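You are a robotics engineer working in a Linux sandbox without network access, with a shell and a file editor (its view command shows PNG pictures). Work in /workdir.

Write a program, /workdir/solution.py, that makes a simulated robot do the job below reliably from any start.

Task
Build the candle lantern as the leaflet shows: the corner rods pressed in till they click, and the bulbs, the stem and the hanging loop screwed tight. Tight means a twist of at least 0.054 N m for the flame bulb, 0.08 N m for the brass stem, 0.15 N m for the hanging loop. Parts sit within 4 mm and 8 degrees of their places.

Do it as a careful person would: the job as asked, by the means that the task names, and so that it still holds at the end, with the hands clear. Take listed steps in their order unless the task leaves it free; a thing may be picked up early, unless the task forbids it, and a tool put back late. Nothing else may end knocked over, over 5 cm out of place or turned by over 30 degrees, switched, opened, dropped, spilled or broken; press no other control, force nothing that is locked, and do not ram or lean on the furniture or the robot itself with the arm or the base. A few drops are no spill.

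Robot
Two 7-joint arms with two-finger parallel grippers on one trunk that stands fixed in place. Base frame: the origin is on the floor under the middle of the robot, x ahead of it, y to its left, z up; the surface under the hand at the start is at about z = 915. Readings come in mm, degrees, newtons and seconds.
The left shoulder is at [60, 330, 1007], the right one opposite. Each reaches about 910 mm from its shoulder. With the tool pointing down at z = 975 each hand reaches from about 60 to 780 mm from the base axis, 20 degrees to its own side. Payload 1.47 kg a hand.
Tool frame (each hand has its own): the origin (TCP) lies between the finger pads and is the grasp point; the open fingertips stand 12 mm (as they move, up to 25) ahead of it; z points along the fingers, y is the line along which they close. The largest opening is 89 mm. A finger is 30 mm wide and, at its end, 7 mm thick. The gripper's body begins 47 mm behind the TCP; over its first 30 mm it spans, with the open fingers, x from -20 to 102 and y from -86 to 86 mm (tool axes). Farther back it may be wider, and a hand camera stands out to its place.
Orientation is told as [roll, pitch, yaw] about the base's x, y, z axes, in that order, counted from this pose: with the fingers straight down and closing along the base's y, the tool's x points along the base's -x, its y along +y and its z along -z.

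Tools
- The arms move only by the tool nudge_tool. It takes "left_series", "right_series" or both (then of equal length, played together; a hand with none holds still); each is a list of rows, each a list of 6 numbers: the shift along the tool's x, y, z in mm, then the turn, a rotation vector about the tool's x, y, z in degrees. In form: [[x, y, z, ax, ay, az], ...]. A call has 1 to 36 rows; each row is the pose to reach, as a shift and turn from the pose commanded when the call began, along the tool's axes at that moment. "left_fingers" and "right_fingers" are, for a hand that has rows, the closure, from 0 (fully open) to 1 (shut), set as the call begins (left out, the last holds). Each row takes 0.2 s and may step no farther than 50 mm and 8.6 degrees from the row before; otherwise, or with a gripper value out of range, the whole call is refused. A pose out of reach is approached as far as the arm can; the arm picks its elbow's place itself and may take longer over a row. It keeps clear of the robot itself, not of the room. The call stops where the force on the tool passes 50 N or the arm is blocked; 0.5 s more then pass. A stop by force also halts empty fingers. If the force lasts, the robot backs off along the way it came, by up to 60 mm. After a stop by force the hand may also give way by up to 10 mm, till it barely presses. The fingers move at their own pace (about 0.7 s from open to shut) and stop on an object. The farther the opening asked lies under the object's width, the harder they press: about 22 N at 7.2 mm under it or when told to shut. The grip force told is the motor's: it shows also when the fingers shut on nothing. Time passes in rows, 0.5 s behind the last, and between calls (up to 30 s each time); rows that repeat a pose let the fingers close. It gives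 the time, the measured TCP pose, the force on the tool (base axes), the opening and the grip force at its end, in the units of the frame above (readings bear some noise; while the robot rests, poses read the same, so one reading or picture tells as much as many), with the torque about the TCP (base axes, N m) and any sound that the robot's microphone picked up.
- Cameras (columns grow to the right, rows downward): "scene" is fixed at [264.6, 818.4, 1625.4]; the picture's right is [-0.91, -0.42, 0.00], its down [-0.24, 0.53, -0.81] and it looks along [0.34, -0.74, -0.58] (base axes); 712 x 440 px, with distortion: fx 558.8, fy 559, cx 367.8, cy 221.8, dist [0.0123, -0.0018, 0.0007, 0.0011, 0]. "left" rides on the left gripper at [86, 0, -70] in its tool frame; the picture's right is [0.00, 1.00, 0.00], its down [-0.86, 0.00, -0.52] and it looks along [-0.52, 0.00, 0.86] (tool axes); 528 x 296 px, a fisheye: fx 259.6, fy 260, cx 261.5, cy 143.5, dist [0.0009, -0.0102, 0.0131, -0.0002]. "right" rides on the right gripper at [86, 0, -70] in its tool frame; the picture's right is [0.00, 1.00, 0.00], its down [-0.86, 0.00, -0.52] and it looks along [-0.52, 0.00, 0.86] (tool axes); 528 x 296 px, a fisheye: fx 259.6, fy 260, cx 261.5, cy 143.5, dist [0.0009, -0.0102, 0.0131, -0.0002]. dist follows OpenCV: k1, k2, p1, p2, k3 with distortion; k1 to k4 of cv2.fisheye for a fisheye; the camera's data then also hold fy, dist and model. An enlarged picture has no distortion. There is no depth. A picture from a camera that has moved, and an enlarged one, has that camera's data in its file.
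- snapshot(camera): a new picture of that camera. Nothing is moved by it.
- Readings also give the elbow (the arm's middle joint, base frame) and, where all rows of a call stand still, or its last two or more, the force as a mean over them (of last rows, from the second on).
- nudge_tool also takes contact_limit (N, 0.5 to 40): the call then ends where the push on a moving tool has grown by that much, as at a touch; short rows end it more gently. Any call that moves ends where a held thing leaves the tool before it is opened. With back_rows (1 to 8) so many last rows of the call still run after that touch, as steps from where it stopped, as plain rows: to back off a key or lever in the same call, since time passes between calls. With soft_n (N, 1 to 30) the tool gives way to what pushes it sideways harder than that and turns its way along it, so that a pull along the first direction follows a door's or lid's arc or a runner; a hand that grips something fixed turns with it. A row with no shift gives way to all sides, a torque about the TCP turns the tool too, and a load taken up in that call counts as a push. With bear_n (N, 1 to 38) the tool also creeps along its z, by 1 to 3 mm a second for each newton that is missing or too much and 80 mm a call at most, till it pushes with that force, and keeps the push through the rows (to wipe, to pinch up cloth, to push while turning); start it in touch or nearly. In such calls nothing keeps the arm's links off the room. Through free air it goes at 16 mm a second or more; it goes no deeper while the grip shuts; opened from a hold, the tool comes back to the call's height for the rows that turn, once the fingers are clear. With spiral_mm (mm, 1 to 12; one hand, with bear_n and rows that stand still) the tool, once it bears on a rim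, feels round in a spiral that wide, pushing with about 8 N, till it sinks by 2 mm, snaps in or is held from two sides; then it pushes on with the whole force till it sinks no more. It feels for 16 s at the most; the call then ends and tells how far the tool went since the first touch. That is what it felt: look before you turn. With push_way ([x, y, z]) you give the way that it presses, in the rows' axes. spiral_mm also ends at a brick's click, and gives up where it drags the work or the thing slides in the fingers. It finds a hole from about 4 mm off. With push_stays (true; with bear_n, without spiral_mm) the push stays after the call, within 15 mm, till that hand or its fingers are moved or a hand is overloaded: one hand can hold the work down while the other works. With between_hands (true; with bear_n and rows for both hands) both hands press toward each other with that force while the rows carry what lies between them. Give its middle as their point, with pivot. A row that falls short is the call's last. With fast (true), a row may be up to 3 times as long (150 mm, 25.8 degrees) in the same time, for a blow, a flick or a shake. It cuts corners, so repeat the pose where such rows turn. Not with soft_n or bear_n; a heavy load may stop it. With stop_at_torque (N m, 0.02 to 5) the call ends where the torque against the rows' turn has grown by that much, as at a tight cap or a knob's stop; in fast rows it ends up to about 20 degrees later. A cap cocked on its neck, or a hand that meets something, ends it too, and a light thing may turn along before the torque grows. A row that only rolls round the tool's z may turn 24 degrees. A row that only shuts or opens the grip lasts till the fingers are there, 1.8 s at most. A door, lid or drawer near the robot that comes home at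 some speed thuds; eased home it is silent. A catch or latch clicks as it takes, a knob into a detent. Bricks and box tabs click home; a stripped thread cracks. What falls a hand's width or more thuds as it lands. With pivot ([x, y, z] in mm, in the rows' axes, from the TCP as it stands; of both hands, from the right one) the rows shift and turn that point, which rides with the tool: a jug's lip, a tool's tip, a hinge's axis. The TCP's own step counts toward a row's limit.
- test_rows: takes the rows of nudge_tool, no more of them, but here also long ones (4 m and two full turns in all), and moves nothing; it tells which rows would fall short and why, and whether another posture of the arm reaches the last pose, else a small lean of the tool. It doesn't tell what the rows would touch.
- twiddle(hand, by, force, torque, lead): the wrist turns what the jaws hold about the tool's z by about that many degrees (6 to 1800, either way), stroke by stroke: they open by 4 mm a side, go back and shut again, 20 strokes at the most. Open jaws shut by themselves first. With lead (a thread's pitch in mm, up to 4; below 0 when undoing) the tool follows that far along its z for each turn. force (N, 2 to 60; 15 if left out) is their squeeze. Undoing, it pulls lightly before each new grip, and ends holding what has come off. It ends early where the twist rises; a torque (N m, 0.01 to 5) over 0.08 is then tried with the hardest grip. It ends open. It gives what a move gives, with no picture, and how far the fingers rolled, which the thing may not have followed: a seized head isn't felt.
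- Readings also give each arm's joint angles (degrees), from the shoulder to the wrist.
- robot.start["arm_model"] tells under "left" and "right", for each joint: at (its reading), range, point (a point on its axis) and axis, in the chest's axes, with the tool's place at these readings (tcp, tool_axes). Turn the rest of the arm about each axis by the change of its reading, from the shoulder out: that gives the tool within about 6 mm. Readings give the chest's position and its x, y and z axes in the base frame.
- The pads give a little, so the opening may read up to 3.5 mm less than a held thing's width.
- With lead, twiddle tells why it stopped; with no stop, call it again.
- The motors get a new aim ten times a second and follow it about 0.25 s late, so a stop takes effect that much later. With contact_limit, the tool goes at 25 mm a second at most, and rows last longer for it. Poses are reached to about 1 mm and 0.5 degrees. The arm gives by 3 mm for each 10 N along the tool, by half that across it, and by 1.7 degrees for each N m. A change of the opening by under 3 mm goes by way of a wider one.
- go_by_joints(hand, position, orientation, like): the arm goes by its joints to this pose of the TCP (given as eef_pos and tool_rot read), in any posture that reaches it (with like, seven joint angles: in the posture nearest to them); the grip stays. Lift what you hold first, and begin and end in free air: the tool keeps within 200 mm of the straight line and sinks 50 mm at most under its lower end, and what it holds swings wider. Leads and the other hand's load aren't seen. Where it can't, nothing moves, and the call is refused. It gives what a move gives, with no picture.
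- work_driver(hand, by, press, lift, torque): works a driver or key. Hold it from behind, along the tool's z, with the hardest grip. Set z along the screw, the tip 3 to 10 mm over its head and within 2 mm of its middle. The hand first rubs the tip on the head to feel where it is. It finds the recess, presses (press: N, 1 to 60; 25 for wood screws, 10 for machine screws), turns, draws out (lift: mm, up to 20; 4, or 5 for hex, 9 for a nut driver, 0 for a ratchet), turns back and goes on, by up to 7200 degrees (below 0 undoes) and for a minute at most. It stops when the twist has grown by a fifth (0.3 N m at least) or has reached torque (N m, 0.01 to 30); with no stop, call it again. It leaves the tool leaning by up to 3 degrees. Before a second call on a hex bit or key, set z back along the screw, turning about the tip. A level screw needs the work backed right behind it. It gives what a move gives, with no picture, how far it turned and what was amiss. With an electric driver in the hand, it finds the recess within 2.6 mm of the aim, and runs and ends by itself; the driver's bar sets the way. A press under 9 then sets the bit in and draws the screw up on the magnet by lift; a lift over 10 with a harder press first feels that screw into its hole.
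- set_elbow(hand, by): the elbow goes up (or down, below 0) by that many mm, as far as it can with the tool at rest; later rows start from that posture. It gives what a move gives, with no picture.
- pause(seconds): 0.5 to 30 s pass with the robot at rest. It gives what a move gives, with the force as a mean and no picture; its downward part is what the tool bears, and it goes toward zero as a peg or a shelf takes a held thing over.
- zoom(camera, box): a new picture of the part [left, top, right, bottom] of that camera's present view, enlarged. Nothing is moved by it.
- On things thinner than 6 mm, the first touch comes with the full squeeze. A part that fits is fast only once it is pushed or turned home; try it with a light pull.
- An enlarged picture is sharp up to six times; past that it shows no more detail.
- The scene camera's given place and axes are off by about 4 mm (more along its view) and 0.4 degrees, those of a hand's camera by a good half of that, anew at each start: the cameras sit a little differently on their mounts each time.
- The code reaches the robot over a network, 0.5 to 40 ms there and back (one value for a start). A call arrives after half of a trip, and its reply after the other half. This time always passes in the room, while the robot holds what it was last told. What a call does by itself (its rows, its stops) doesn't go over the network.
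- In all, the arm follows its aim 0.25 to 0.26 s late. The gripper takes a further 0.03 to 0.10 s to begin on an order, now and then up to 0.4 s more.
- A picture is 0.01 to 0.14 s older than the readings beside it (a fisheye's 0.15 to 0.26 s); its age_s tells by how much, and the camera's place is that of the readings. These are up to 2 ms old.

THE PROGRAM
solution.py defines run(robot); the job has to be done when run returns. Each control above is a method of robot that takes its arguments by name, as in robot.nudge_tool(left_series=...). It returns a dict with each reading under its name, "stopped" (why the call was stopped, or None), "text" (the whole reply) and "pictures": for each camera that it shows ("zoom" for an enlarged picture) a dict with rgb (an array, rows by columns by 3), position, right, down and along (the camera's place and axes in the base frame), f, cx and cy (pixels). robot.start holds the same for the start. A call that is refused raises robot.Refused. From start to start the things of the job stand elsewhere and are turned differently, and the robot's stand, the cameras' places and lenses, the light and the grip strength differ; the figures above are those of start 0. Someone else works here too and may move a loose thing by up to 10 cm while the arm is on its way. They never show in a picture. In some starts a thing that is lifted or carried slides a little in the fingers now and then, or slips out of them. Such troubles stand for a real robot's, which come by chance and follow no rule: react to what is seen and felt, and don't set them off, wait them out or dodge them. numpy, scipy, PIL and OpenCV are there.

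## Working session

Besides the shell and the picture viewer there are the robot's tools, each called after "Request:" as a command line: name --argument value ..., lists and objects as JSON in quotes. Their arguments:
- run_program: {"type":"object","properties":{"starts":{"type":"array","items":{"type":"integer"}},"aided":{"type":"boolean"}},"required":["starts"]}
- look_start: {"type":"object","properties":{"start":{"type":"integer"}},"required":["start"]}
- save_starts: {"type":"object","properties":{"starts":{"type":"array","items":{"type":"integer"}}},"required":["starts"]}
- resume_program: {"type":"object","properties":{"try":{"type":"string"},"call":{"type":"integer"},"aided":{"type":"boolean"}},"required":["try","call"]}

Start 0 reads:
time: 0.0
left_eef_pos: [373.2, 118.5, 1201.5]
left_tool_rot: [0.0, 0.0, 0.0]
left_ft_force: [-0.3, 0.6, -0.5]
left_moment: [-0.02, 0.0, 0.0]
left_opening: 88.9
left_grip_force: 0.1
left_joint angles: [55.7, -14.5, -17.1, 92.2, -4.3, 101.7, -141.8]
left_elbow: [57.8, 357.0, 1301.1]
right_eef_pos: [346.9, -182.0, 1202.2]
right_tool_rot: [0.0, 0.0, 0.0]
right_ft_force: [0.4, -0.2, 0.0]
right_moment: [-0.01, 0.0, -0.01]
right_opening: 88.9
right_grip_force: 0.1
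right_joint angles: [65.8, -27.3, -24.7, 100.3, -11.4, 104.6, -139.3]
right_elbow: [42.4, -423.2, 1287.8]
chest position: [-0.0, -0.0, 1006.9]
chest axes: [[1.0, -0.0004, 0.0], [0.0004, 1.0, 0.0], [0.0, 0.0, 1.0]]
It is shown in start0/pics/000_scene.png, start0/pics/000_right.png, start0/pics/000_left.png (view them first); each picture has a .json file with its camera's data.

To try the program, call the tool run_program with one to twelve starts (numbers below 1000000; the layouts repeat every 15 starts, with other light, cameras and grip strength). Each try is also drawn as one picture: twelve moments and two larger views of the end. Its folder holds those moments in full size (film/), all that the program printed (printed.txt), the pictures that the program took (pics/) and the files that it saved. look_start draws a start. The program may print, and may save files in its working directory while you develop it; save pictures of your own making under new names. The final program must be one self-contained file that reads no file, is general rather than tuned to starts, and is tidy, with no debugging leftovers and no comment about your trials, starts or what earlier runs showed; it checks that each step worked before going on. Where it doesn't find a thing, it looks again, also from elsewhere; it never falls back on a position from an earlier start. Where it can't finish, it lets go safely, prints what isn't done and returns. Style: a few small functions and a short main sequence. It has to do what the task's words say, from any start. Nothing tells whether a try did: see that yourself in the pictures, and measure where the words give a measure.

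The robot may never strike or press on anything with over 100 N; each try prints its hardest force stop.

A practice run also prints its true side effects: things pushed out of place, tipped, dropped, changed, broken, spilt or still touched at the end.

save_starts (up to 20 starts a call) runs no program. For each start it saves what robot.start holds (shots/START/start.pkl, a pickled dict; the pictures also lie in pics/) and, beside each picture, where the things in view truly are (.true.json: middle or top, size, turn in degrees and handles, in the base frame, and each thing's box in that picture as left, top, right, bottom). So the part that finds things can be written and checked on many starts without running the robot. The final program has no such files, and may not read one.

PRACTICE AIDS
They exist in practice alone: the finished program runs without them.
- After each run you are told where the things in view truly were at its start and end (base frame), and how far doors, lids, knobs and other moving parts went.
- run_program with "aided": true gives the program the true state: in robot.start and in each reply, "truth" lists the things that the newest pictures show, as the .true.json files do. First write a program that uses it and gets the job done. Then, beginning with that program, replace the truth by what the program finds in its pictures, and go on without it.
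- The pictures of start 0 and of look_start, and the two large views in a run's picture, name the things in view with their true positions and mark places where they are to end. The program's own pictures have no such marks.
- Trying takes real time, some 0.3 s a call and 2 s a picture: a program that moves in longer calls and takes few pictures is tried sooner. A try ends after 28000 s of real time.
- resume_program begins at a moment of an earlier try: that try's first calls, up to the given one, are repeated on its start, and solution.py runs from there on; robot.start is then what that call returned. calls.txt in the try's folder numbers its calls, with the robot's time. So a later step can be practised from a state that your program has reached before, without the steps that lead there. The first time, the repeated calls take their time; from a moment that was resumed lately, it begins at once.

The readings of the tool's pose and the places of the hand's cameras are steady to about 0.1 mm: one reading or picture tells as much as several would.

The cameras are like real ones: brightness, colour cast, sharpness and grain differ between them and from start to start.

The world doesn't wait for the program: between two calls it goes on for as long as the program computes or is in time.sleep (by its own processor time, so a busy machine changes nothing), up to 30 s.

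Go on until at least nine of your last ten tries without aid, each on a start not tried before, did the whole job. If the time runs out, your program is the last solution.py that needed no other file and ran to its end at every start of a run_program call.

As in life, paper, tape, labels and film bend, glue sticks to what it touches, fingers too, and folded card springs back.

```bash
cd /workdir && ls -laR . | head -50 && cat start0/pics/*.json; nproc; free -g; python3 -V; pip list 2>/dev/null
```

```text
.:
total 16
drwxr-xr-x  4 agent agent 4096 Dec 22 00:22 .
drwxr-xr-x 22 root  root  4096 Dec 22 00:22 ..
drwxr-xr-x  2 agent agent 4096 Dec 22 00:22 pics
drwxr-xr-x  3 agent agent 4096 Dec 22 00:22 start0

./pics:
total 8
drwxr-xr-x 2 agent agent 4096 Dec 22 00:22 .
drwxr-xr-x 4 agent agent 4096 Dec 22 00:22 ..

./start0:
total 12
drwxr-xr-x 3 agent agent 4096 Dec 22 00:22 .
drwxr-xr-x 4 agent agent 4096 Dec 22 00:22 ..
drwxr-xr-x 2 agent agent 4096 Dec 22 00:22 pics

./start0/pics:
total 992
drwxr-xr-x 2 agent agent   4096 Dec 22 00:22 .
drwxr-xr-x 3 agent agent   4096 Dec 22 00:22 ..
-rw-r--r-- 1 agent agent    271 Jan  1  1970 000_left.json
-rw-r--r-- 1 agent agent 244613 Jan  1  1970 000_left.png
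-rw-r--r-- 1 agent agent    272 Jan  1  1970 000_right.json
-rw-r--r-- 1 agent agent 254501 Jan  1  1970 000_right.png
-rw-r--r-- 1 agent agent    274 Jan  1  1970 000_scene.json
-rw-r--r-- 1 agent agent 489472 Jan  1  1970 000_scene.png
{"position": [287.2, 119.3, 1271.3], "right": [0.0014, 1.0, 0.0004], "down": [0.8556, -0.0014, 0.5176], "along": [0.5176, -0.0005, -0.8556], "f": 259.6, "cx": 261.5, "cy": 143.5, "fy": 260.0, "dist": [0.0009, -0.0102, 0.0131, -0.0002], "model": "fisheye", "age_s": 0.225}{"position": [260.4, -183.2, 1272.3], "right": [0.0018, 1.0, 0.0002], "down": [0.8554, -0.0017, 0.5179], "along": [0.5179, -0.0007, -0.8554], "f": 259.6, "cx": 261.5, "cy": 143.5, "fy": 260.0, "dist": [0.0009, -0.0102, 0.0131, -0.0002], "model": "fisheye", "age_s": 0.226}{"position": [264.6, 818.4, 1625.4], "right": [-0.9068, -0.4215, 0.0], "down": [-0.2449, 0.5268, -0.814], "along": [0.3431, -0.7381, -0.5809], "f": 558.8, "cx": 367.8, "cy": 221.8, "fy": 559.0, "dist": [0.0123, -0.0018, 0.0007, 0.0011, 0], "model": "radial", "age_s": 0.034}2
               total        used        free      shared  buff/cache   available
Mem:               3           0           3           0           0           3
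Swap:              0           0           0
Python 3.13.15
```

View /workdir/start0/pics/000_scene.png

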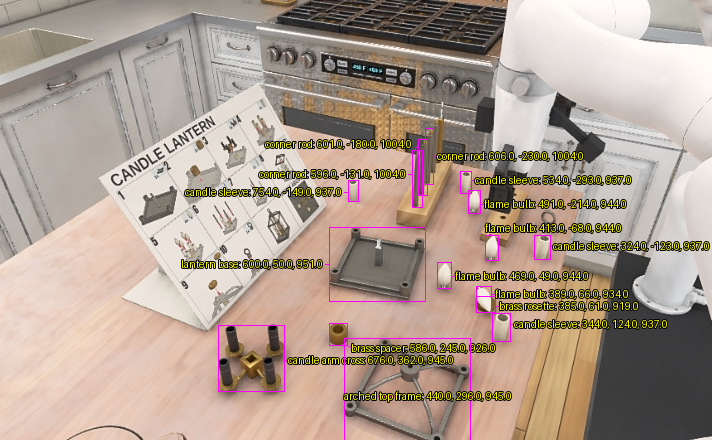

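View /workdir/start0/pics/000_right.png

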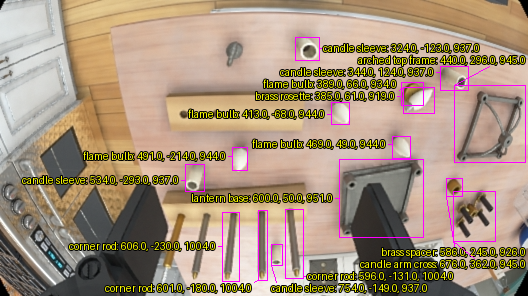

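View /workdir/start0/pics/000_left.png

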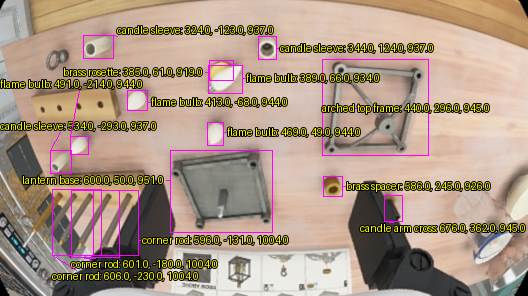

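```bash
cd /workdir && cat > solution.py <<'E'
from PIL import Image
def run(robot):
    print({k:(v if k!='pictures' else list(v)) for k,v in robot.start.items()})
    print([a for a in dir(robot) if not a.startswith('_')])
    for i,b in enumerate([[95,80,325,330],[100,140,220,260],[170,90,290,210],[130,220,250,335],[200,150,325,275],[320,210,440,310],[210,310,300,400],[335,330,480,440],[390,110,570,260],[425,225,565,350]]):
        r=robot.zoom(camera='scene',box=b)
        p=r['pictures']['zoom']
        print(r['text'], {k:v for k,v in p.items() if k!='rgb'}, p['rgb'].shape)
E
```

```text
(no output)
```

Request:
run_program --starts '[0]' --aided true

```text
start 0: the program ran to its end; ended at 0 s after 10 calls; force stops 0; side effects: none; picture: runs/001_start0/film.png
truly, at the start (base frame, mm): lantern base middle [600.0, 50.0, 951.0], turned -171.0 degrees; brass spacer middle [586.0, 245.0, 926.0], turned 155.0 degrees; candle arm cross middle [676.0, 362.0, 945.0], turned 72.0 degrees; candle sleeve middle [344.0, 124.0, 937.0], turned -101.0 degrees; candle sleeve middle [754.0, -149.0, 937.0], turned 163.0 degrees; candle sleeve middle [324.0, -123.0, 937.0], turned 28.0 degrees; candle sleeve middle [534.0, -293.0, 937.0], turned -87.0 degrees; arched top frame middle [440.0, 296.0, 945.0], turned -89.0 degrees; brass rosette middle [385.0, 61.0, 919.0], turned 153.0 degrees; flame bulb middle [389.0, 66.0, 934.0], turned 35.0 degrees; corner rod middle [596.0, -131.0, 1004.0], turned -174.0 degrees; flame bulb middle [491.0, -214.0, 944.0], turned -177.0 degrees; corner rod middle [601.0, -180.0, 1004.0], turned -174.0 degrees; flame bulb middle [413.0, -68.0, 944.0], turned -41.0 degrees; corner rod middle [606.0, -230.0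, 1004.0], turned -174.0 degrees; flame bulb middle [469.0, 49.0, 944.0], turned -50.0 degrees
truly, at the end (base frame, mm): lantern base middle [600.0, 50.0, 951.0], turned -171.0 degrees; brass spacer middle [586.0, 245.0, 926.0], turned 155.0 degrees; candle arm cross middle [676.0, 362.0, 945.0], turned 72.0 degrees; candle sleeve middle [344.0, 124.0, 937.0], turned -101.0 degrees; candle sleeve middle [754.0, -149.0, 937.0], turned 163.0 degrees; candle sleeve middle [324.0, -123.0, 937.0], turned 28.0 degrees; candle sleeve middle [534.0, -293.0, 937.0], turned -87.0 degrees; arched top frame middle [440.0, 296.0, 945.0], turned -89.0 degrees; brass rosette middle [385.0, 61.0, 919.0], turned 153.0 degrees; flame bulb middle [389.0, 66.0, 934.0], turned 35.0 degrees; corner rod middle [596.0, -131.0, 1004.0], turned -174.0 degrees; flame bulb middle [491.0, -214.0, 944.0], turned -177.0 degrees; corner rod middle [601.0, -180.0, 1004.0], turned -174.0 degrees; flame bulb middle [413.0, -68.0, 944.0], turned -41.0 degrees; corner rod middle [606.0, -230.0, 1004.0], turned -174.0 degrees; flame bulb middle [469.0, 49.0, 944.0], turned -50.0 degrees
-0.2449,  0.5268, -0.814 ]), 'along': array([ 0.3431, -0.7381, -0.5809]), 'f': 2063.0, 'cx': 1122.4, 'cy': 301.7, 'age_s': 0.04} (443, 712, 3)
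3.69 times; it has an f, cx and cy of its own {'position': array([ 264.6,  818.4, 1625.4]), 'right': array([-0.9068, -0.4215,  0.    ]), 'down': array([-0.2449,  0.5268, -0.814 ]), 'along': array([ 0.3431, -0.7381, -0.5809]), 'f': 2063.0, 'cx': 864.6, 'cy': 486.2, 'age_s': 0.017} (443, 712, 3)
3.85 times; it has an f, cx and cy of its own {'position': array([ 264.6,  818.4, 1625.4]), 'right': array([-0.9068, -0.4215,  0.    ]), 'down': array([-0.2449,  0.5268, -0.814 ]), 'along': array([ 0.3431, -0.7381, -0.5809]), 'f': 2152.2, 'cx': 1040.2, 'cy': 7.2, 'age_s': 0.027} (443, 712, 3)
3.54 times; it has an f, cx and cy of its own {'position': array([ 264.6,  818.4, 1625.4]), 'right': array([-0.9068, -0.4215,  0.    ]), 'down': array([-0.2449,  0.5268, -0.814 ]), 'along': array([ 0.3431, -0.7381, -0.5809]), 'f': 1978.4, 'cx': 728.7, 'cy': 254.2, 'age_s': 0.037} (443, 712, 3)
4.43 times; it has an f, cx and cy of its own {'position': array([ 264.6,  818.4, 1625.4]), 'right': array([-0.9068, -0.4215,  0.    ]), 'down': array([-0.2449,  0.5268, -0.814 ]), 'along': array([ 0.3431, -0.7381, -0.5809]), 'f': 2474.7, 'cx': 302.0, 'cy': 52.3, 'age_s': 0.024} (443, 712, 3)
4.93 times; it has an f, cx and cy of its own {'position': array([ 264.6,  818.4, 1625.4]), 'right': array([-0.9068, -0.4215,  0.    ]), 'down': array([-0.2449,  0.5268, -0.814 ]), 'along': array([ 0.3431, -0.7381, -0.5809]), 'f': 2755.2, 'cx': 911.7, 'cy': -434.1, 'age_s': 0.034} (443, 712, 3)
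4.04 times; it has an f, cx and cy of its own {'position': array([ 264.6,  818.4, 1625.4]), 'right': array([-0.9068, -0.4215,  0.    ]), 'down': array([-0.2449,  0.5268, -0.814 ]), 'along': array([ 0.3431, -0.7381, -0.5809]), 'f': 2256.1, 'cx': 196.3, 'cy': -436.0, 'age_s': 0.044} (443, 712, 3)
2.95 times; it has an f, cx and cy of its own {'position': array([ 264.6,  818.4, 1625.4]), 'right': array([-0.9068, -0.4215,  0.    ]), 'down': array([-0.2449,  0.5268, -0.814 ]), 'along': array([ 0.3431, -0.7381, -0.5809]), 'f': 1649.8, 'cx': 25.6, 'cy': 329.9, 'age_s': 0.02} (443, 712, 3)
3.55 times; it has an f, cx and cy of its own {'position': array([ 264.6,  818.4, 1625.4]), 'right': array([-0.9068, -0.4215,  0.    ]), 'down': array([-0.2449,  0.5268, -0.814 ]), 'along': array([ 0.3431, -0.7381, -0.5809]), 'f': 1981.0, 'cx': -93.9, 'cy': -11.2, 'age_s': 0.02} (443, 712, 3)
```

Request:
save_starts --starts '[0,1,2,3,4,5,6,7,8,9,10,11,12,13,14]'

```text
shots/0: start.pkl, pics/000_scene.true.json, pics/000_right.true.json, pics/000_left.true.json
shots/1: start.pkl, pics/000_scene.true.json, pics/000_right.true.json, pics/000_left.true.json
shots/2: start.pkl, pics/000_scene.true.json, pics/000_right.true.json, pics/000_left.true.json
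shots/3: start.pkl, pics/000_scene.true.json, pics/000_right.true.json, pics/000_left.true.json
shots/4: start.pkl, pics/000_scene.true.json, pics/000_right.true.json, pics/000_left.true.json
shots/5: start.pkl, pics/000_scene.true.json, pics/000_right.true.json, pics/000_left.true.json
shots/6: start.pkl, pics/000_scene.true.json, pics/000_right.true.json, pics/000_left.true.json
shots/7: start.pkl, pics/000_scene.true.json, pics/000_right.true.json, pics/000_left.true.json
shots/8: start.pkl, pics/000_scene.true.json, pics/000_right.true.json, pics/000_left.true.json
shots/9: start.pkl, pics/000_scene.true.json, pics/000_right.true.json, pics/000_left.true.json
shots/10: start.pkl, pics/000_scene.true.json, pics/000_right.true.json, pics/000_left.true.json
shots/11: start.pkl, pics/000_scene.true.json, pics/000_right.true.json, pics/000_left.true.json
shots/12: start.pkl, pics/000_scene.true.json, pics/000_right.true.json, pics/000_left.true.json
shots/13: start.pkl, pics/000_scene.true.json, pics/000_right.true.json, pics/000_left.true.json
shots/14: start.pkl, pics/000_scene.true.json, pics/000_right.true.json, pics/000_left.true.json
```

```bash
cd /workdir && ls -R runs/001_start0 | head -60; head -c 5000 runs/001_start0/printed.txt; cat runs/001_start0/calls.txt; cat shots/0/pics/000_scene.true.json
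```

```text
runs/001_start0:
calls.txt
film
film.png
pics
printed.txt
solution.py

runs/001_start0/film:
00_0s.png
01_0s.png
02_0s.png
03_0s.png
04_0s.png
05_0s.png
06_0s.png
07_0s.png
08_0s.png
09_0s.png
10_0s.png
11_0s.png

runs/001_start0/pics:
000_left.json
000_left.png
000_right.json
000_right.png
000_scene.json
000_scene.png
001_zoom.json
001_zoom.png
002_zoom.json
002_zoom.png
003_zoom.json
003_zoom.png
004_zoom.json
004_zoom.png
005_zoom.json
005_zoom.png
006_zoom.json
006_zoom.png
007_zoom.json
007_zoom.png
008_zoom.json
008_zoom.png
009_zoom.json
009_zoom.png
010_zoom.json
010_zoom.png
{'stopped': None, 'text': 'time: 0.0\nleft_eef_pos: [373.2, 118.5, 1201.5]\nleft_tool_rot: [0.0, 0.0, 0.0]\nleft_ft_force: [-0.3, 0.6, -0.5]\nleft_moment: [-0.02, 0.0, 0.0]\nleft_opening: 88.9\nleft_grip_force: 0.1\nleft_joint angles: [55.7, -14.5, -17.1, 92.2, -4.3, 101.7, -141.8]\nleft_elbow: [57.8, 357.0, 1301.1]\nright_eef_pos: [346.9, -182.0, 1202.2]\nright_tool_rot: [0.0, 0.0, 0.0]\nright_ft_force: [0.4, -0.2, 0.0]\nright_moment: [-0.01, 0.0, -0.01]\nright_opening: 88.9\nright_grip_force: 0.1\nright_joint angles: [65.8, -27.3, -24.7, 100.3, -11.4, 104.6, -139.3]\nright_elbow: [42.4, -423.2, 1287.8]\nchest position: [-0.0, -0.0, 1006.9]\nchest axes: [[1.0, -0.0004, 0.0], [0.0004, 1.0, 0.0], [0.0, 0.0, 1.0]]', 'time': 0.0, 'left_eef_pos': [373.2, 118.5, 1201.5], 'left_tool_rot': [0.0, 0.0, 0.0], 'left_ft_force': [-0.3, 0.6, -0.5], 'left_moment': [-0.02, 0.0, 0.0], 'left_opening': 88.9, 'left_grip_force': 0.1, 'left_joint angles': [55.7, -14.5, -17.1, 92.2, -4.3, 101.7, -141.8], 'left_elbow': [57.8, 357.0, 1301.1], 'right_eef_pos': [346.9, -182.0, 1202.2], 'right_tool_rot': [0.0, 0.0, 0.0], 'right_ft_force': [0.4, -0.2, 0.0], 'right_moment': [-0.01, 0.0, -0.01], 'right_opening':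 88.9, 'right_grip_force': 0.1, 'right_joint angles': [65.8, -27.3, -24.7, 100.3, -11.4, 104.6, -139.3], 'right_elbow': [42.4, -423.2, 1287.8], 'chest position': [-0.0, -0.0, 1006.9], 'chest axes': [[1.0, -0.0004, 0.0], [0.0004, 1.0, 0.0], [0.0, 0.0, 1.0]], 'truth': [{'name': 'lantern base', 'centre': [600.0, 50.0, 951.0], 'size': [152.0, 152.0, 71.0], 'yaw': -171.0, 'tilt': 0, 'foot_top_z': [915.0, 986.0]}, {'name': 'brass spacer', 'centre': [586.0, 245.0, 926.0], 'size': [30.0, 30.0, 22.0], 'yaw': 155.0, 'tilt': 0, 'foot_top_z': [915.0, 937.0]}, {'name': 'candle arm cross', 'centre': [676.0, 362.0, 945.0], 'size': [122.0, 122.0, 60.0], 'yaw': 72.0, 'tilt': 0, 'foot_top_z': [915.0, 975.0]}, {'name': 'candle sleeve', 'centre': [344.0, 124.0, 937.0], 'size': [22.0, 22.0, 44.0], 'yaw': -101.0, 'tilt': 0, 'foot_top_z': [915.0, 959.0]}, {'name': 'candle sleeve', 'centre': [754.0, -149.0, 937.0], 'size': [22.0, 22.0, 44.0], 'yaw': 163.0, 'tilt': 0, 'foot_top_z': [915.0, 959.0]}, {'name': 'candle sleeve', 'centre': [324.0, -123.0, 937.0], 'size': [22.0, 22.0, 44.0], 'yaw': 28.0, 'tilt': 0, 'foot_top_z': [915.0, 959.0]}, {'name': 'candle sleeve', 'centre': [534.0, -293.0, 937.0], 'size': [22.0, 22.0, 44.0], 'yaw': -87.0, 'tilt': 0, 'foot_top_z': [915.0, 959.0]}, {'name': 'arched top frame', 'centre': [440.0, 296.0, 945.0], 'size': [151.0, 151.0, 60.0], 'yaw': -89.0, 'tilt': 0, 'foot_top_z': [915.0, 975.0]}, {'name': 'brass rosette', 'centre': [385.0, 61.0, 919.0], 'size': [36.0, 36.0, 8.0], 'yaw': 153.0, 'tilt': 0, 'foot_top_z': [915.0, 923.0]}, {'name': 'flame bulb', 'centre': [389.0, 66.0, 934.0], 'size': [24.0, 24.0, 58.0], 'yaw': 35.0, 'tilt': 96, 'foot_top_z': [917.0, 950.0]}, {'name': 'corner rod', 'centre': [596.0, -131.0, 1004.0], 'size': [12.0, 12.0, 163.0], 'yaw': -174.0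, 'tilt': 0, 'foot_top_z': [923.0, 1086.0]}, {'name': 'flame bulb', 'centre': [491.0, -214.0, 944.0], 'size': [24.0, 24.0, 58.0], 'yaw': -177.0, 'tilt': 0, 'foot_top_z': [915.0, 973.0]}, {'name': 'corner rod', 'centre': [601.0, -180.0, 1004.0], 'size': [12.0, 12.0, 163.0], 'yaw': -174.0, 'tilt': 0, 'foot_top_z': [923.0, 1086.0]}, {'name': 'flame bulb', 'centre': [413.0, -68.0, 944.0], 'size': [24.0, 24.0, 58.0], 'yaw': -41.0, 'tilt': 0, 'foot_top_z': [915.0, 973.0]}, {'name': 'corner rod', 'centre': [606.0, -230.0, 1004.0], 'size': [12.0, 12.0, 163.0], 'yaw': -174.0, 'tilt': 0, 'foot_top_z': [923.0, 1086.0]}, {'name': 'flame bulb', 'centre': [469.0, 49.0, 944.0], 'size': [24.0, 24.0, 58.0], 'yaw': -50.0, 'tilt': 0, 'foot_top_z': [915.0, 973.0]}], 'pictures': ['scene', 'right', 'left'], 'arm_model': {'left': {'at': [55.73, -14.49, -17.11, 92.17, -4.31, 101.67, -141.75], 'range': [[-175.0, 175.0], [-116.0, 118.0], [-175.0, 175.0], [-3.0, 181.0], [-175.0, 175.0], [-95.0, 178.0], [-175.0, 175.0]], 'point': [[60.0, 330.0, 0.0], [60.0, 330.0, 0.0], [18.7, 390.6, 283.7], [58.9, 359.1, 296.2], [313.6, 165.6, 441.2], [313.6, 165.6, 441.2], [373.2, 118.6, 344.2]], 'axis': [[0.0, 0.0, -1.0], [0.8264, 0.563, 0.0], [0.1408, -0.2067, -0.9682], [0.6295, 0.7735, -0.0736], [-0.7689, 0.6065, -0.2022], [0.6193, 0.7851, 0.0], [0.0001, 0.0, 1.0]], 'slides': [False, False, False, False, False, False, False], 'tcp': [373.2, 118.6, 194.4], 'tool_axes': [[-1.0, 0.0003, 0.0001], [0.0003, 1.0, 0.0], [-0.0001, 0.0, -1.0]]}, 'right': {'at': [65.85, -27.31, -24.73, 100.26, -11.45, 104.59, -139.3], 'range': [[-175.0, 175.0], [-116.0, 118.0], [-175.0, 175.0], [-3.0, 181.0], [-175.0, 175.0], [-95.0, 178.0], [-175.0, 175.0]], 'point': [[60.0, -330.0, 0.0], [60.0, -330.0, 0.0], [5.0, -452.7, 260.3], [42.4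, -423.0, 282.2], [289.3, -231.1, 442.0], [289.3, -231.1, 442.0], [346.9, -181.6, 345.0]], 'axis': [[0.0, 0.0, 1.0], [-0.9125, 0.4091, 0.0], [-0.1877, -0.4187, 0.8885], [-0.6767, 0.7108, 0.192], 1 0.0 s zoom
2 0.0 s zoom
3 0.1 s zoom
4 0.1 s zoom
5 0.1 s zoom
6 0.1 s zoom
7 0.1 s zoom
8 0.1 s zoom
9 0.1 s zoom
10 0.1 s zoom
{"time_s": 0.0, "things": [{"name": "lantern base", "centre": [600.0, 50.0, 951.0], "size": [152.0, 152.0, 71.0], "yaw": -171.0, "tilt": 0, "foot_top_z": [915.0, 986.0], "box": [329, 227, 425, 301]}, {"name": "brass spacer", "centre": [586.0, 245.0, 926.0], "size": [30.0, 30.0, 22.0], "yaw": 155.0, "tilt": 0, "foot_top_z": [915.0, 937.0], "box": [329, 323, 347, 345]}, {"name": "candle arm cross", "centre": [676.0, 362.0, 945.0], "size": [122.0, 122.0, 60.0], "yaw": 72.0, "tilt": 0, "foot_top_z": [915.0, 975.0], "box": [218, 325, 284, 391]}, {"name": "candle sleeve", "centre": [344.0, 124.0, 937.0], "size": [22.0, 22.0, 44.0], "yaw": -101.0, "tilt": 0, "foot_top_z": [915.0, 959.0], "box": [492, 313, 510, 341]}, {"name": "candle sleeve", "centre": [754.0, -149.0, 937.0], "size": [22.0, 22.0, 44.0], "yaw": 163.0, "tilt": 0, "foot_top_z": [915.0, 959.0], "box": [348, 180, 358, 201]}, {"name": "candle sleeve", "centre": [324.0, -123.0, 937.0], "size": [22.0, 22.0, 44.0], "yaw": 28.0, "tilt": 0, "foot_top_z": [915.0, 959.0], "box": [534, 235, 550, 259]}, {"name": "candle sleeve", "centre": [534.0, -293.0, 937.0], "size": [22.0, 22.0, 44.0], "yaw": -87.0, "tilt": 0, "foot_top_z": [915.0, 959.0], "box": [460, 171, 471, 193]}, {"name": "arched top frame", "centre": [440.0, 296.0, 945.0], "size": [151.0, 151.0, 60.0], "yaw": -89.0, "tilt": 0, "foot_top_z": [915.0, 975.0], "box": [344, 338, 470, 451]}, {"name": "brass rosette", "centre": [385.0, 61.0, 919.0], "size":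 [36.0, 36.0, 8.0], "yaw": 153.0, "tilt": 0, "foot_top_z": [915.0, 923.0], "box": [476, 296, 495, 312]}, {"name": "flame bulb", "centre": [389.0, 66.0, 934.0], "size": [24.0, 24.0, 58.0], "yaw": 35.0, "tilt": 96, "foot_top_z": [917.0, 950.0], "box": [476, 286, 491, 312]}, {"name": "corner rod", "centre": [596.0, -131.0, 1004.0], "size": [12.0, 12.0, 163.0], "yaw": -174.0, "tilt": 0, "foot_top_z": [923.0, 1086.0], "box": [412, 150, 422, 207]}, {"name": "flame bulb", "centre": [491.0, -214.0, 944.0], "size": [24.0, 24.0, 58.0], "yaw": -177.0, "tilt": 0, "foot_top_z": [915.0, 973.0], "box": [468, 190, 480, 213]}, {"name": "corner rod", "centre": [601.0, -180.0, 1004.0], "size": [12.0, 12.0, 163.0], "yaw": -174.0, "tilt": 0, "foot_top_z": [923.0, 1086.0], "box": [418, 139, 427, 195]}, {"name": "flame bulb", "centre": [413.0, -68.0, 944.0], "size": [24.0, 24.0, 58.0], "yaw": -41.0, "tilt": 0, "foot_top_z": [915.0, 973.0], "box": [485, 235, 498, 260]}, {"name": "corner rod", "centre": [606.0, -230.0, 1004.0], "size": [12.0, 12.0, 163.0], "yaw": -174.0, "tilt": 0, "foot_top_z": [923.0, 1086.0], "box": [425, 128, 433, 184]}, {"name": "flame bulb", "centre": [469.0, 49.0, 944.0], "size": [24.0, 24.0, 58.0], "yaw": -50.0, "tilt": 0, "foot_top_z": [915.0, 973.0], "box": [437, 262, 451, 288]}]}
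```

View /workdir/runs/001_start0/film.png

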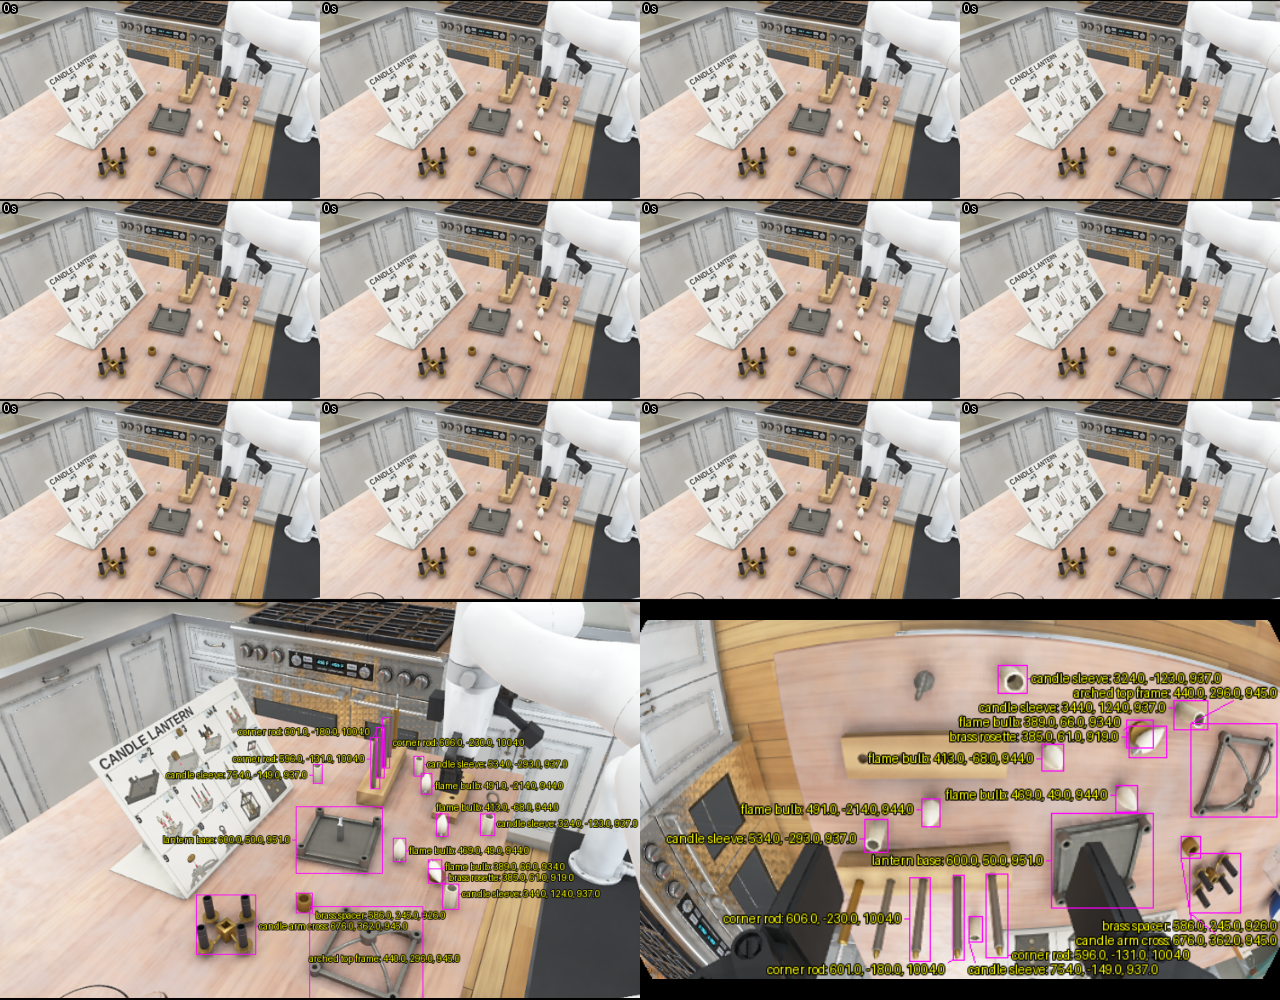

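```bash
cd /workdir && cat > mont.py <<'E'
import sys
from PIL import Image, ImageDraw
def mont(files,out,cols=2,scale=1.0):
    ims=[Image.open(f).convert('RGB') for f in files]
    ims=[i.resize((int(i.width*scale),int(i.height*scale)),Image.LANCZOS) for i in ims]
    w=max(i.width for i in ims);h=max(i.height for i in ims)
    rows=(len(ims)+cols-1)//cols
    M=Image.new('RGB',(w*cols,h*rows))
    for k,i in enumerate(ims):
        M.paste(i,((k%cols)*w,(k//cols)*h))
        ImageDraw.Draw(M).text(((k%cols)*w+3,(k//cols)*h+3),'/'.join(files[k].split('/')[-3:]),fill=(255,0,255))
    M.save(out)
if __name__=='__main__':
    mont(sys.argv[4:],sys.argv[1],int(sys.argv[2]),float(sys.argv[3]))
E
mkdir -p v; python3 mont.py v/a.png 2 1 runs/001_start0/pics/00[2-5]_zoom.png;python3 mont.py v/b.png 2 1 runs/001_start0/pics/00[6-9]_zoom.png runs/001_start0/pics/010_zoom.png runs/001_start0/pics/001_zoom.png
```

```text
(no output)
```

View /workdir/v/a.png

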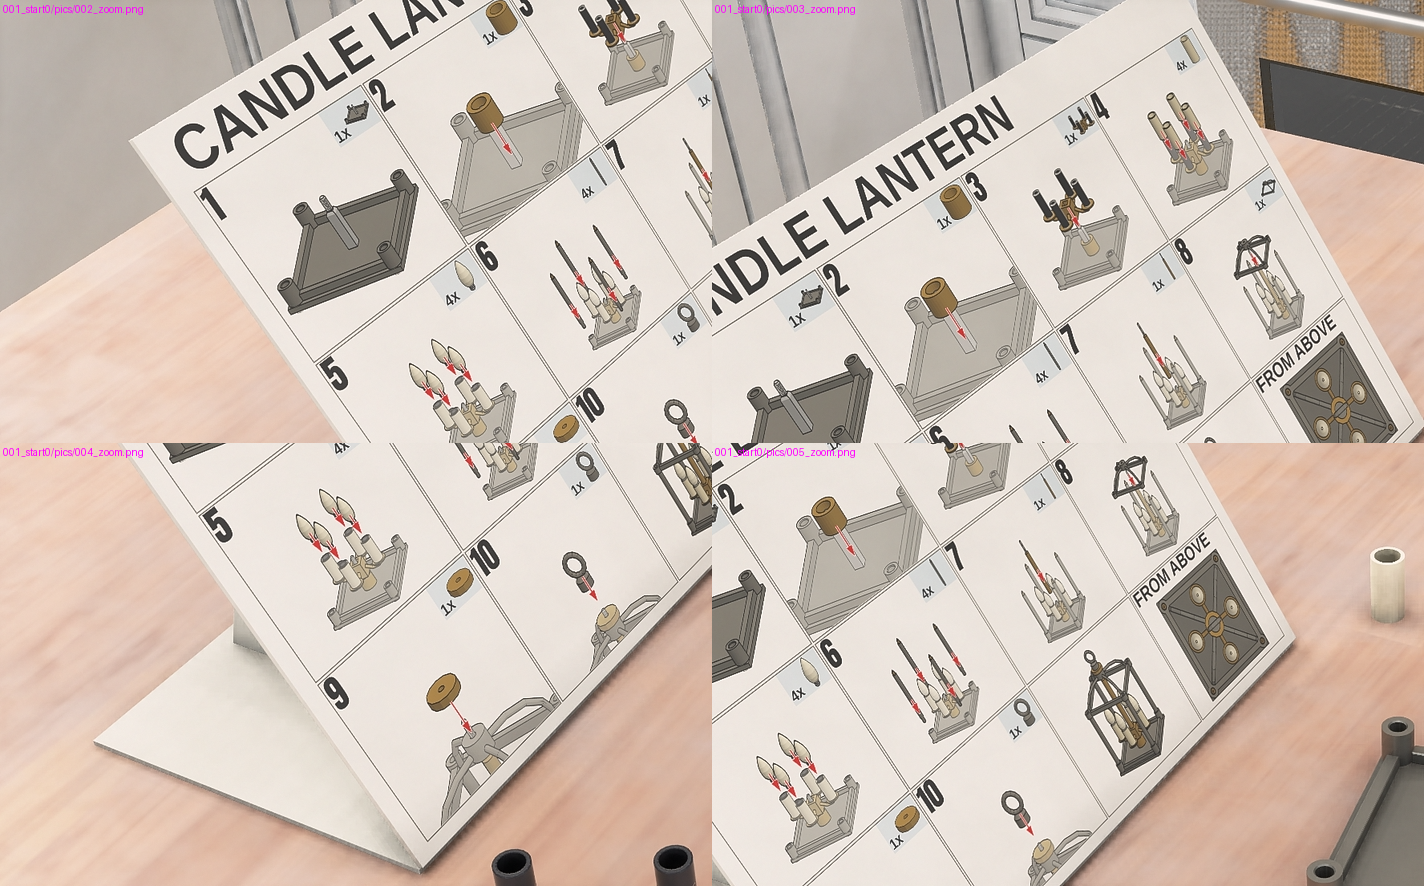

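View /workdir/v/b.png

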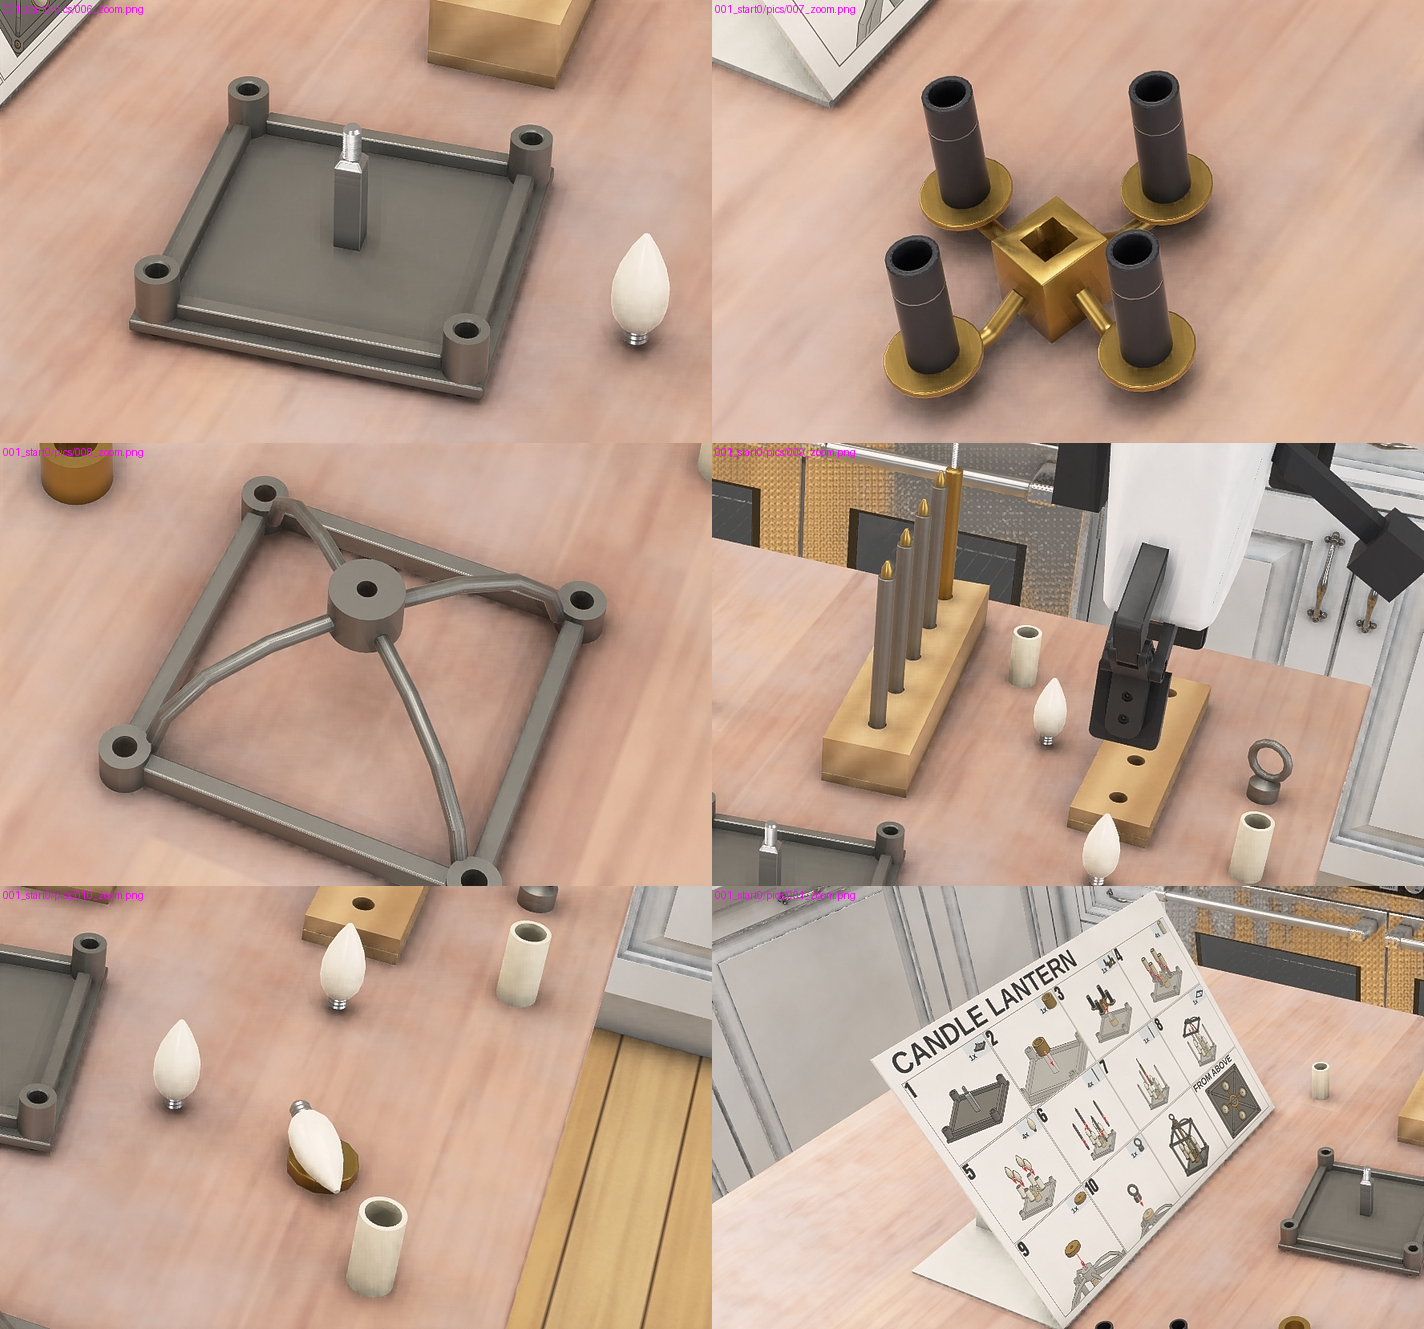

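```bash
cd /workdir && python3 mont.py v/a.png 2 1 shots/{1,2,3,4,5,6}/pics/000_scene.png; python3 mont.py v/b.png 2 1 shots/{7,8,9,10,11,12,13,14}/pics/000_scene.png; cat > t.py <<'E'
import json,glob,pickle
for s in range(15):
    T={}
    for c in ['scene','left','right']:
        for t in json.load(open(f'shots/{s}/pics/000_{c}.true.json'))['things']:
            T[(t['name'],tuple(t['centre']))]=t
    st=pickle.load(open(f'shots/{s}/start.pkl','rb'))
    print('---',s,st['left_eef_pos'],st['right_eef_pos'],st['chest position'],st['pictures']['scene']['position'])
    by={}
    for k in sorted(T):
        t=T[k];by.setdefault(t['name'],[]).append(f"{[int(c) for c in t['centre']]} y{t['yaw']:.0f}"+(f" TILT{t['tilt']}" if t['tilt'] else ''))
    for n in by: print('  ',n,[t['size'] for t in T.values() if t['name']==n][0] if s<2 else '','; '.join(by[n]))
E
python3 t.py
```

```text
--- 0 [373.2, 118.5, 1201.5] [346.9, -182.0, 1202.2] [-0.0, -0.0, 1006.9] [ 264.6  818.4 1625.4]
   arched top frame [151.0, 151.0, 60.0] [440, 296, 945] y-89
   brass rosette [36.0, 36.0, 8.0] [385, 61, 919] y153
   brass spacer [30.0, 30.0, 22.0] [586, 245, 926] y155
   candle arm cross [122.0, 122.0, 60.0] [676, 362, 945] y72
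   candle sleeve [22.0, 22.0, 44.0] [324, -123, 937] y28; [344, 124, 937] y-101; [534, -293, 937] y-87; [754, -149, 937] y163
   corner rod [12.0, 12.0, 163.0] [596, -131, 1004] y-174; [601, -180, 1004] y-174; [606, -230, 1004] y-174
   flame bulb [24.0, 24.0, 58.0] [389, 66, 934] y35 TILT96; [413, -68, 944] y-41; [469, 49, 944] y-50; [491, -214, 944] y-177
   lantern base [152.0, 152.0, 71.0] [600, 50, 951] y-171
--- 1 [377.6, 103.7, 1222.9] [350.6, -173.9, 1251.2] [-0.1, 0.1, 1007.1] [ 234.1 -670.1 1617. ]
   arched top frame [151.0, 151.0, 60.0] [432, 357, 945] y3
   brass rosette [36.0, 36.0, 8.0] [480, 30, 919] y2
   brass spacer [30.0, 30.0, 22.0] [494, 198, 926] y133
   candle arm cross [122.0, 122.0, 60.0] [662, 321, 945] y-59
   candle sleeve [22.0, 22.0, 44.0] [391, 33, 937] y-101; [471, -57, 937] y62; [487, -128, 937] y65; [581, -359, 937] y-158
   corner rod [12.0, 12.0, 163.0] [695, -223, 1004] y178; [696, -173, 1004] y178; [698, -123, 1004] y178
   flame bulb [24.0, 24.0, 58.0] [338, -276, 944] y-55; [390, -67, 944] y160; [489, -325, 944] y-93; [508, -262, 944] y-76
   lantern base [152.0, 152.0, 71.0] [616, 58, 951] y82
--- 2 [352.2, 170.9, 1211.8] [350.8, -174.2, 1209.5] [0.0, 0.1, 1006.9] [ 310.1 -948.  1766.7]
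   arched top frame  [464, 378, 945] y-74
   brass rosette  [686, 168, 919] y-82
   brass spacer  [744, 132, 926] y3
   candle arm cross  [662, 366, 945] y106
   candle sleeve  [355, -178, 937] y-127; [667, 17, 937] y95; [758, -232, 937] y-38; [770, -67, 937] y-154
   corner rod  [625, -181, 1004] y168; [635, -132, 1004] y168; [646, -83, 1004] y168
   flame bulb  [326, 167, 944] y143; [330, -93, 944] y-63; [369, 8, 944] y-75; [502, -170, 944] y97
   lantern base  [519, 131, 951] y-144
--- 3 [318.5, 35.0, 1143.9] [326.2, -216.5, 1200.0] [-0.0, 0.0, 1007.0] [ 152.2  747.5 1558.1]
   arched top frame  [455, 290, 945] y-99
   brass rosette  [518, -83, 919] y173
   brass spacer  [506, 0, 926] y11
   candle arm cross  [664, 307, 945] y-131
   candle sleeve  [331, -244, 937] y-7; [403, -69, 937] y-74; [520, -183, 937] y13; [698, -260, 937] y-114
   corner rod  [592, -305, 1004] y180; [592, -255, 1004] y180; [592, -205, 1004] y180
   flame bulb  [336, -364, 926] y-79 TILT96; [368, -162, 944] y-81; [501, -369, 944] y-60; [513, -264, 944] y168
   lantern base  [654, -26, 951] y67
--- 4 [354.6, 166.0, 1172.1] [363.3, -591.6, 1217.8] [-0.4, -0.1, 1007.0] [ 340.3  853.6 1595.1]
   arched top frame  [420, 412, 945] y-140
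   brass rosette  [332, 218, 919] y140
   brass spacer  [604, 253, 926] y-86
   candle arm cross  [614, 398, 945] y-88
   candle sleeve  [346, -27, 937] y-31; [371, 95, 937] y-177; [482, 259, 937] y-160; [754, -180, 937] y-163
   corner rod  [630, -153, 1004] y180; [630, -103, 1004] y180; [631, -53, 1004] y180
   flame bulb  [305, 97, 944] y147; [324, -113, 944] y94; [529, -105, 944] y23; [713, 78, 944] y-175
   lantern base  [522, 114, 951] y168
--- 5 [345.6, 183.6, 1215.1] [368.2, -132.4, 1224.5] [0.2, 0.1, 1007.1] [ 249.2 -734.4 2029.5]
   arched top frame  [501, 368, 945] y93
   brass rosette  [362, 188, 919] y143
   brass spacer  [669, 151, 926] y139
   candle arm cross  [670, 373, 945] y10
   candle sleeve  [328, -197, 937] y-96; [390, -265, 937] y-44; [482, -118, 937] y132; [704, 42, 937] y100
   corner rod  [599, -36, 1004] y-171; [607, -85, 1004] y-171; [615, -135, 1004] y-171
   flame bulb  [328, -6, 944] y-101; [385, 251, 944] y-154; [418, 14, 944] y-64; [532, -224, 944] y-25
   lantern base  [530, 119, 951] y-89
--- 6 [358.5, 158.1, 1194.7] [349.9, -175.3, 1215.5] [0.0, -0.2, 1007.0] [ 429.4  862.  1577.6]
   arched top frame  [436, 288, 945] y167
   brass rosette  [397, 156, 919] y178
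   brass spacer  [693, -36, 926] y93
   candle arm cross  [631, 358, 945] y170
   candle sleeve  [509, -197, 937] y96; [582, -79, 937] y35; [583, -204, 937] y-136; [753, -11, 937] y-5
   corner rod  [651, -151, 1004] y-179; [652, -251, 1004] y-179; [652, -201, 1004] y-179
   flame bulb  [296, 62, 944] y-144; [478, 184, 926] y97 TILT96; [535, -88, 944] y179; [582, -289, 944] y-143
   lantern base  [542, 40, 951] y-89
--- 7 [369.3, 130.4, 1182.1] [331.2, -624.6, 1212.0] [0.1, 0.2, 1006.8] [ 188.3  679.3 1688.3]
   arched top frame  [450, 349, 945] y163
   brass rosette  [453, 140, 919] y-94
   brass spacer  [343, 177, 926] y-87
   candle arm cross  [681, 252, 945] y-162
   candle sleeve  [423, -11, 937] y-160; [457, -360, 937] y-24; [492, -132, 937] y-10; [540, -357, 937] y35
   corner rod  [640, -225, 1004] y180; [640, -175, 1004] y180; [640, -125, 1004] y180
   flame bulb  [340, -149, 944] y-43; [354, -47, 944] y165; [544, -97, 944] y19; [721, -260, 944] y81
   lantern base  [622, 30, 951] y-80
--- 8 [313.8, 234.2, 1250.0] [399.7, -541.8, 1255.9] [-0.1, 0.0, 1007.1] [ 105.1 -532.1 1943.8]
   arched top frame  [441, 512, 945] y-26
   brass rosette  [350, 230, 919] y-51
   brass spacer  [403, 149, 926] y54
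   candle arm cross  [657, 496, 945] y-55
   candle sleeve  [298, 109, 937] y-21; [330, -148, 937] y-152; [485, -174, 937] y137; [767, -1, 937] y-148
   corner rod  [611, -87, 1004] y178; [613, -37, 1004] y178; [614, 13, 1004] y178
   flame bulb  [345, 150, 944] y-131; [503, 13, 944] y-130; [504, -71, 944] y-66; [697, -78, 944] y85
   lantern base  [624, 222, 951] y85
--- 9 [319.5, 21.6, 1143.7] [313.7, -234.6, 1187.6] [0.0, 0.1, 1007.0] [   31.4 -1424.3  1917.8]
   arched top frame  [451, 268, 945] y-151
   brass rosette  [358, -84, 919] y-165
   brass spacer  [662, 141, 926] y-27
   candle arm cross  [666, 260, 945] y-75
   candle sleeve  [342, -400, 937] y151; [350, -245, 937] y68; [430, -110, 937] y-114; [551, -327, 937] y-145
   corner rod  [669, -264, 1004] y169; [678, -214, 1004] y169; [688, -165, 1004] y169
   flame bulb  [495, -362, 944] y28; [497, 122, 944] y25; [562, -238, 944] y-63; [742, 39, 944] y72
   lantern base  [579, -24, 951] y-102
--- 10 [380.6, 91.3, 1188.0] [334.3, -203.9, 1234.8] [-0.1, -0.2, 1006.9] [ 367.4  548.1 1800.5]
   arched top frame  [530, 344, 945] y-159
   brass rosette  [768, 63, 919] y-142
   brass spacer  [533, 184, 926] y138
   candle arm cross  [712, 309, 945] y5
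   candle sleeve  [454, -44, 937] y-156; [493, -363, 937] y-31; [540, -129, 937] y-50; [790, -2, 937] y-108
   corner rod  [622, -157, 1004] y-176; [625, -207, 1004] y-176; [628, -257, 1004] y-176
   flame bulb  [382, 43, 944] y8; [473, 53, 944] y64; [550, -288, 944] y155; [809, -131, 944] y58
   lantern base  [625, 37, 951] y-73
--- 11 [348.5, 178.7, 1196.2] [365.9, -140.0, 1222.1] [0.0, 0.1, 1007.0] [ 413.1  803.2 1597.2]
   arched top frame  [471, 398, 945] y165
   brass rosette  [744, 128, 919] y-133
   brass spacer  [671, 159, 926] y-173
   candle arm cross  [661, 357, 945] y-2
   candle sleeve  [347, 4, 937] y71; [475, -255, 937] y162; [499, 6, 937] y12; [578, 102, 937] y97
   corner rod  [627, -110, 1004] y162; [642, -62, 1004] y162; [658, -15, 1004] y162
   flame bulb  [326, -89, 944] y-9; [332, -205, 944] y58; [514, -91, 944] y177; [682, 212, 944] y170
   lantern base  [455, 135, 951] y80
--- 12 [391.3, 247.3, 1230.0] [379.0, -97.3, 1233.1] [-0.1, -0.1, 1007.0] [ 491.8 -669.8 1692.1]
   arched top frame  [405, 339, 945] y-163
   brass rosette  [539, 229, 919] y166
   brass spacer  [603, 231, 926] y-118
   candle arm cross  [659, 379, 945] y70
   candle sleeve  [344, 144, 937] y84; [355, -264, 937] y145; [518, -258, 937] y84; [732, 88, 937] y10
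   corner rod  [623, -143, 1004] y179; [625, -93, 1004] y179; [626, -44, 1004] y179
   flame bulb  [333, -35, 944] y141; [512, -127, 944] y67; [513, -323, 944] y-161; [521, -181, 944] y66
   lantern base  [514, 94, 951] y-102
--- 13 [387.2, 58.1, 1252.8] [311.0, -238.0, 1268.9] [-0.0, 0.2, 1006.9] [ 354.6  974.4 1936.4]
   arched top frame  [421, 209, 945] y84
   brass rosette  [667, 9, 919] y-40
   brass spacer  [360, 22, 926] y-153
   candle arm cross  [617, 262, 945] y-131
   candle sleeve  [451, -352, 937] y160; [515, -142, 937] y-89; [521, -360, 937] y125; [749, -125, 937] y-35
   corner rod  [635, -208, 1004] y180; [635, -158, 1004] y180; [635, -108, 1004] y180
   flame bulb  [335, -219, 944] y49; [502, -260, 944] y171; [546, -184, 944] y109; [799, -123, 944] y-173
   lantern base  [521, 26, 951] y-91
--- 14 [378.8, 97.9, 1183.9] [335.4, -202.9, 1268.4] [-0.1, 0.0, 1007.1] [ 234.5  676.6 1696.8]
   arched top frame  [416, 332, 945] y-148
   brass rosette  [325, -145, 919] y-152
   brass spacer  [711, 120, 926] y63
   candle arm cross  [676, 231, 945] y83
   candle sleeve  [385, 17, 937] y176; [424, -72, 937] y62; [543, -252, 937] y-174; [671, 54, 937] y-48
   corner rod  [643, -219, 1004] y179; [644, -169, 1004] y179; [645, -119, 1004] y179
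   flame bulb  [433, 142, 944] y17; [521, -193, 944] y-31; [572, -138, 944] y-71; [726, -148, 944] y-40
   lantern base  [550, 71, 951] y-92
```

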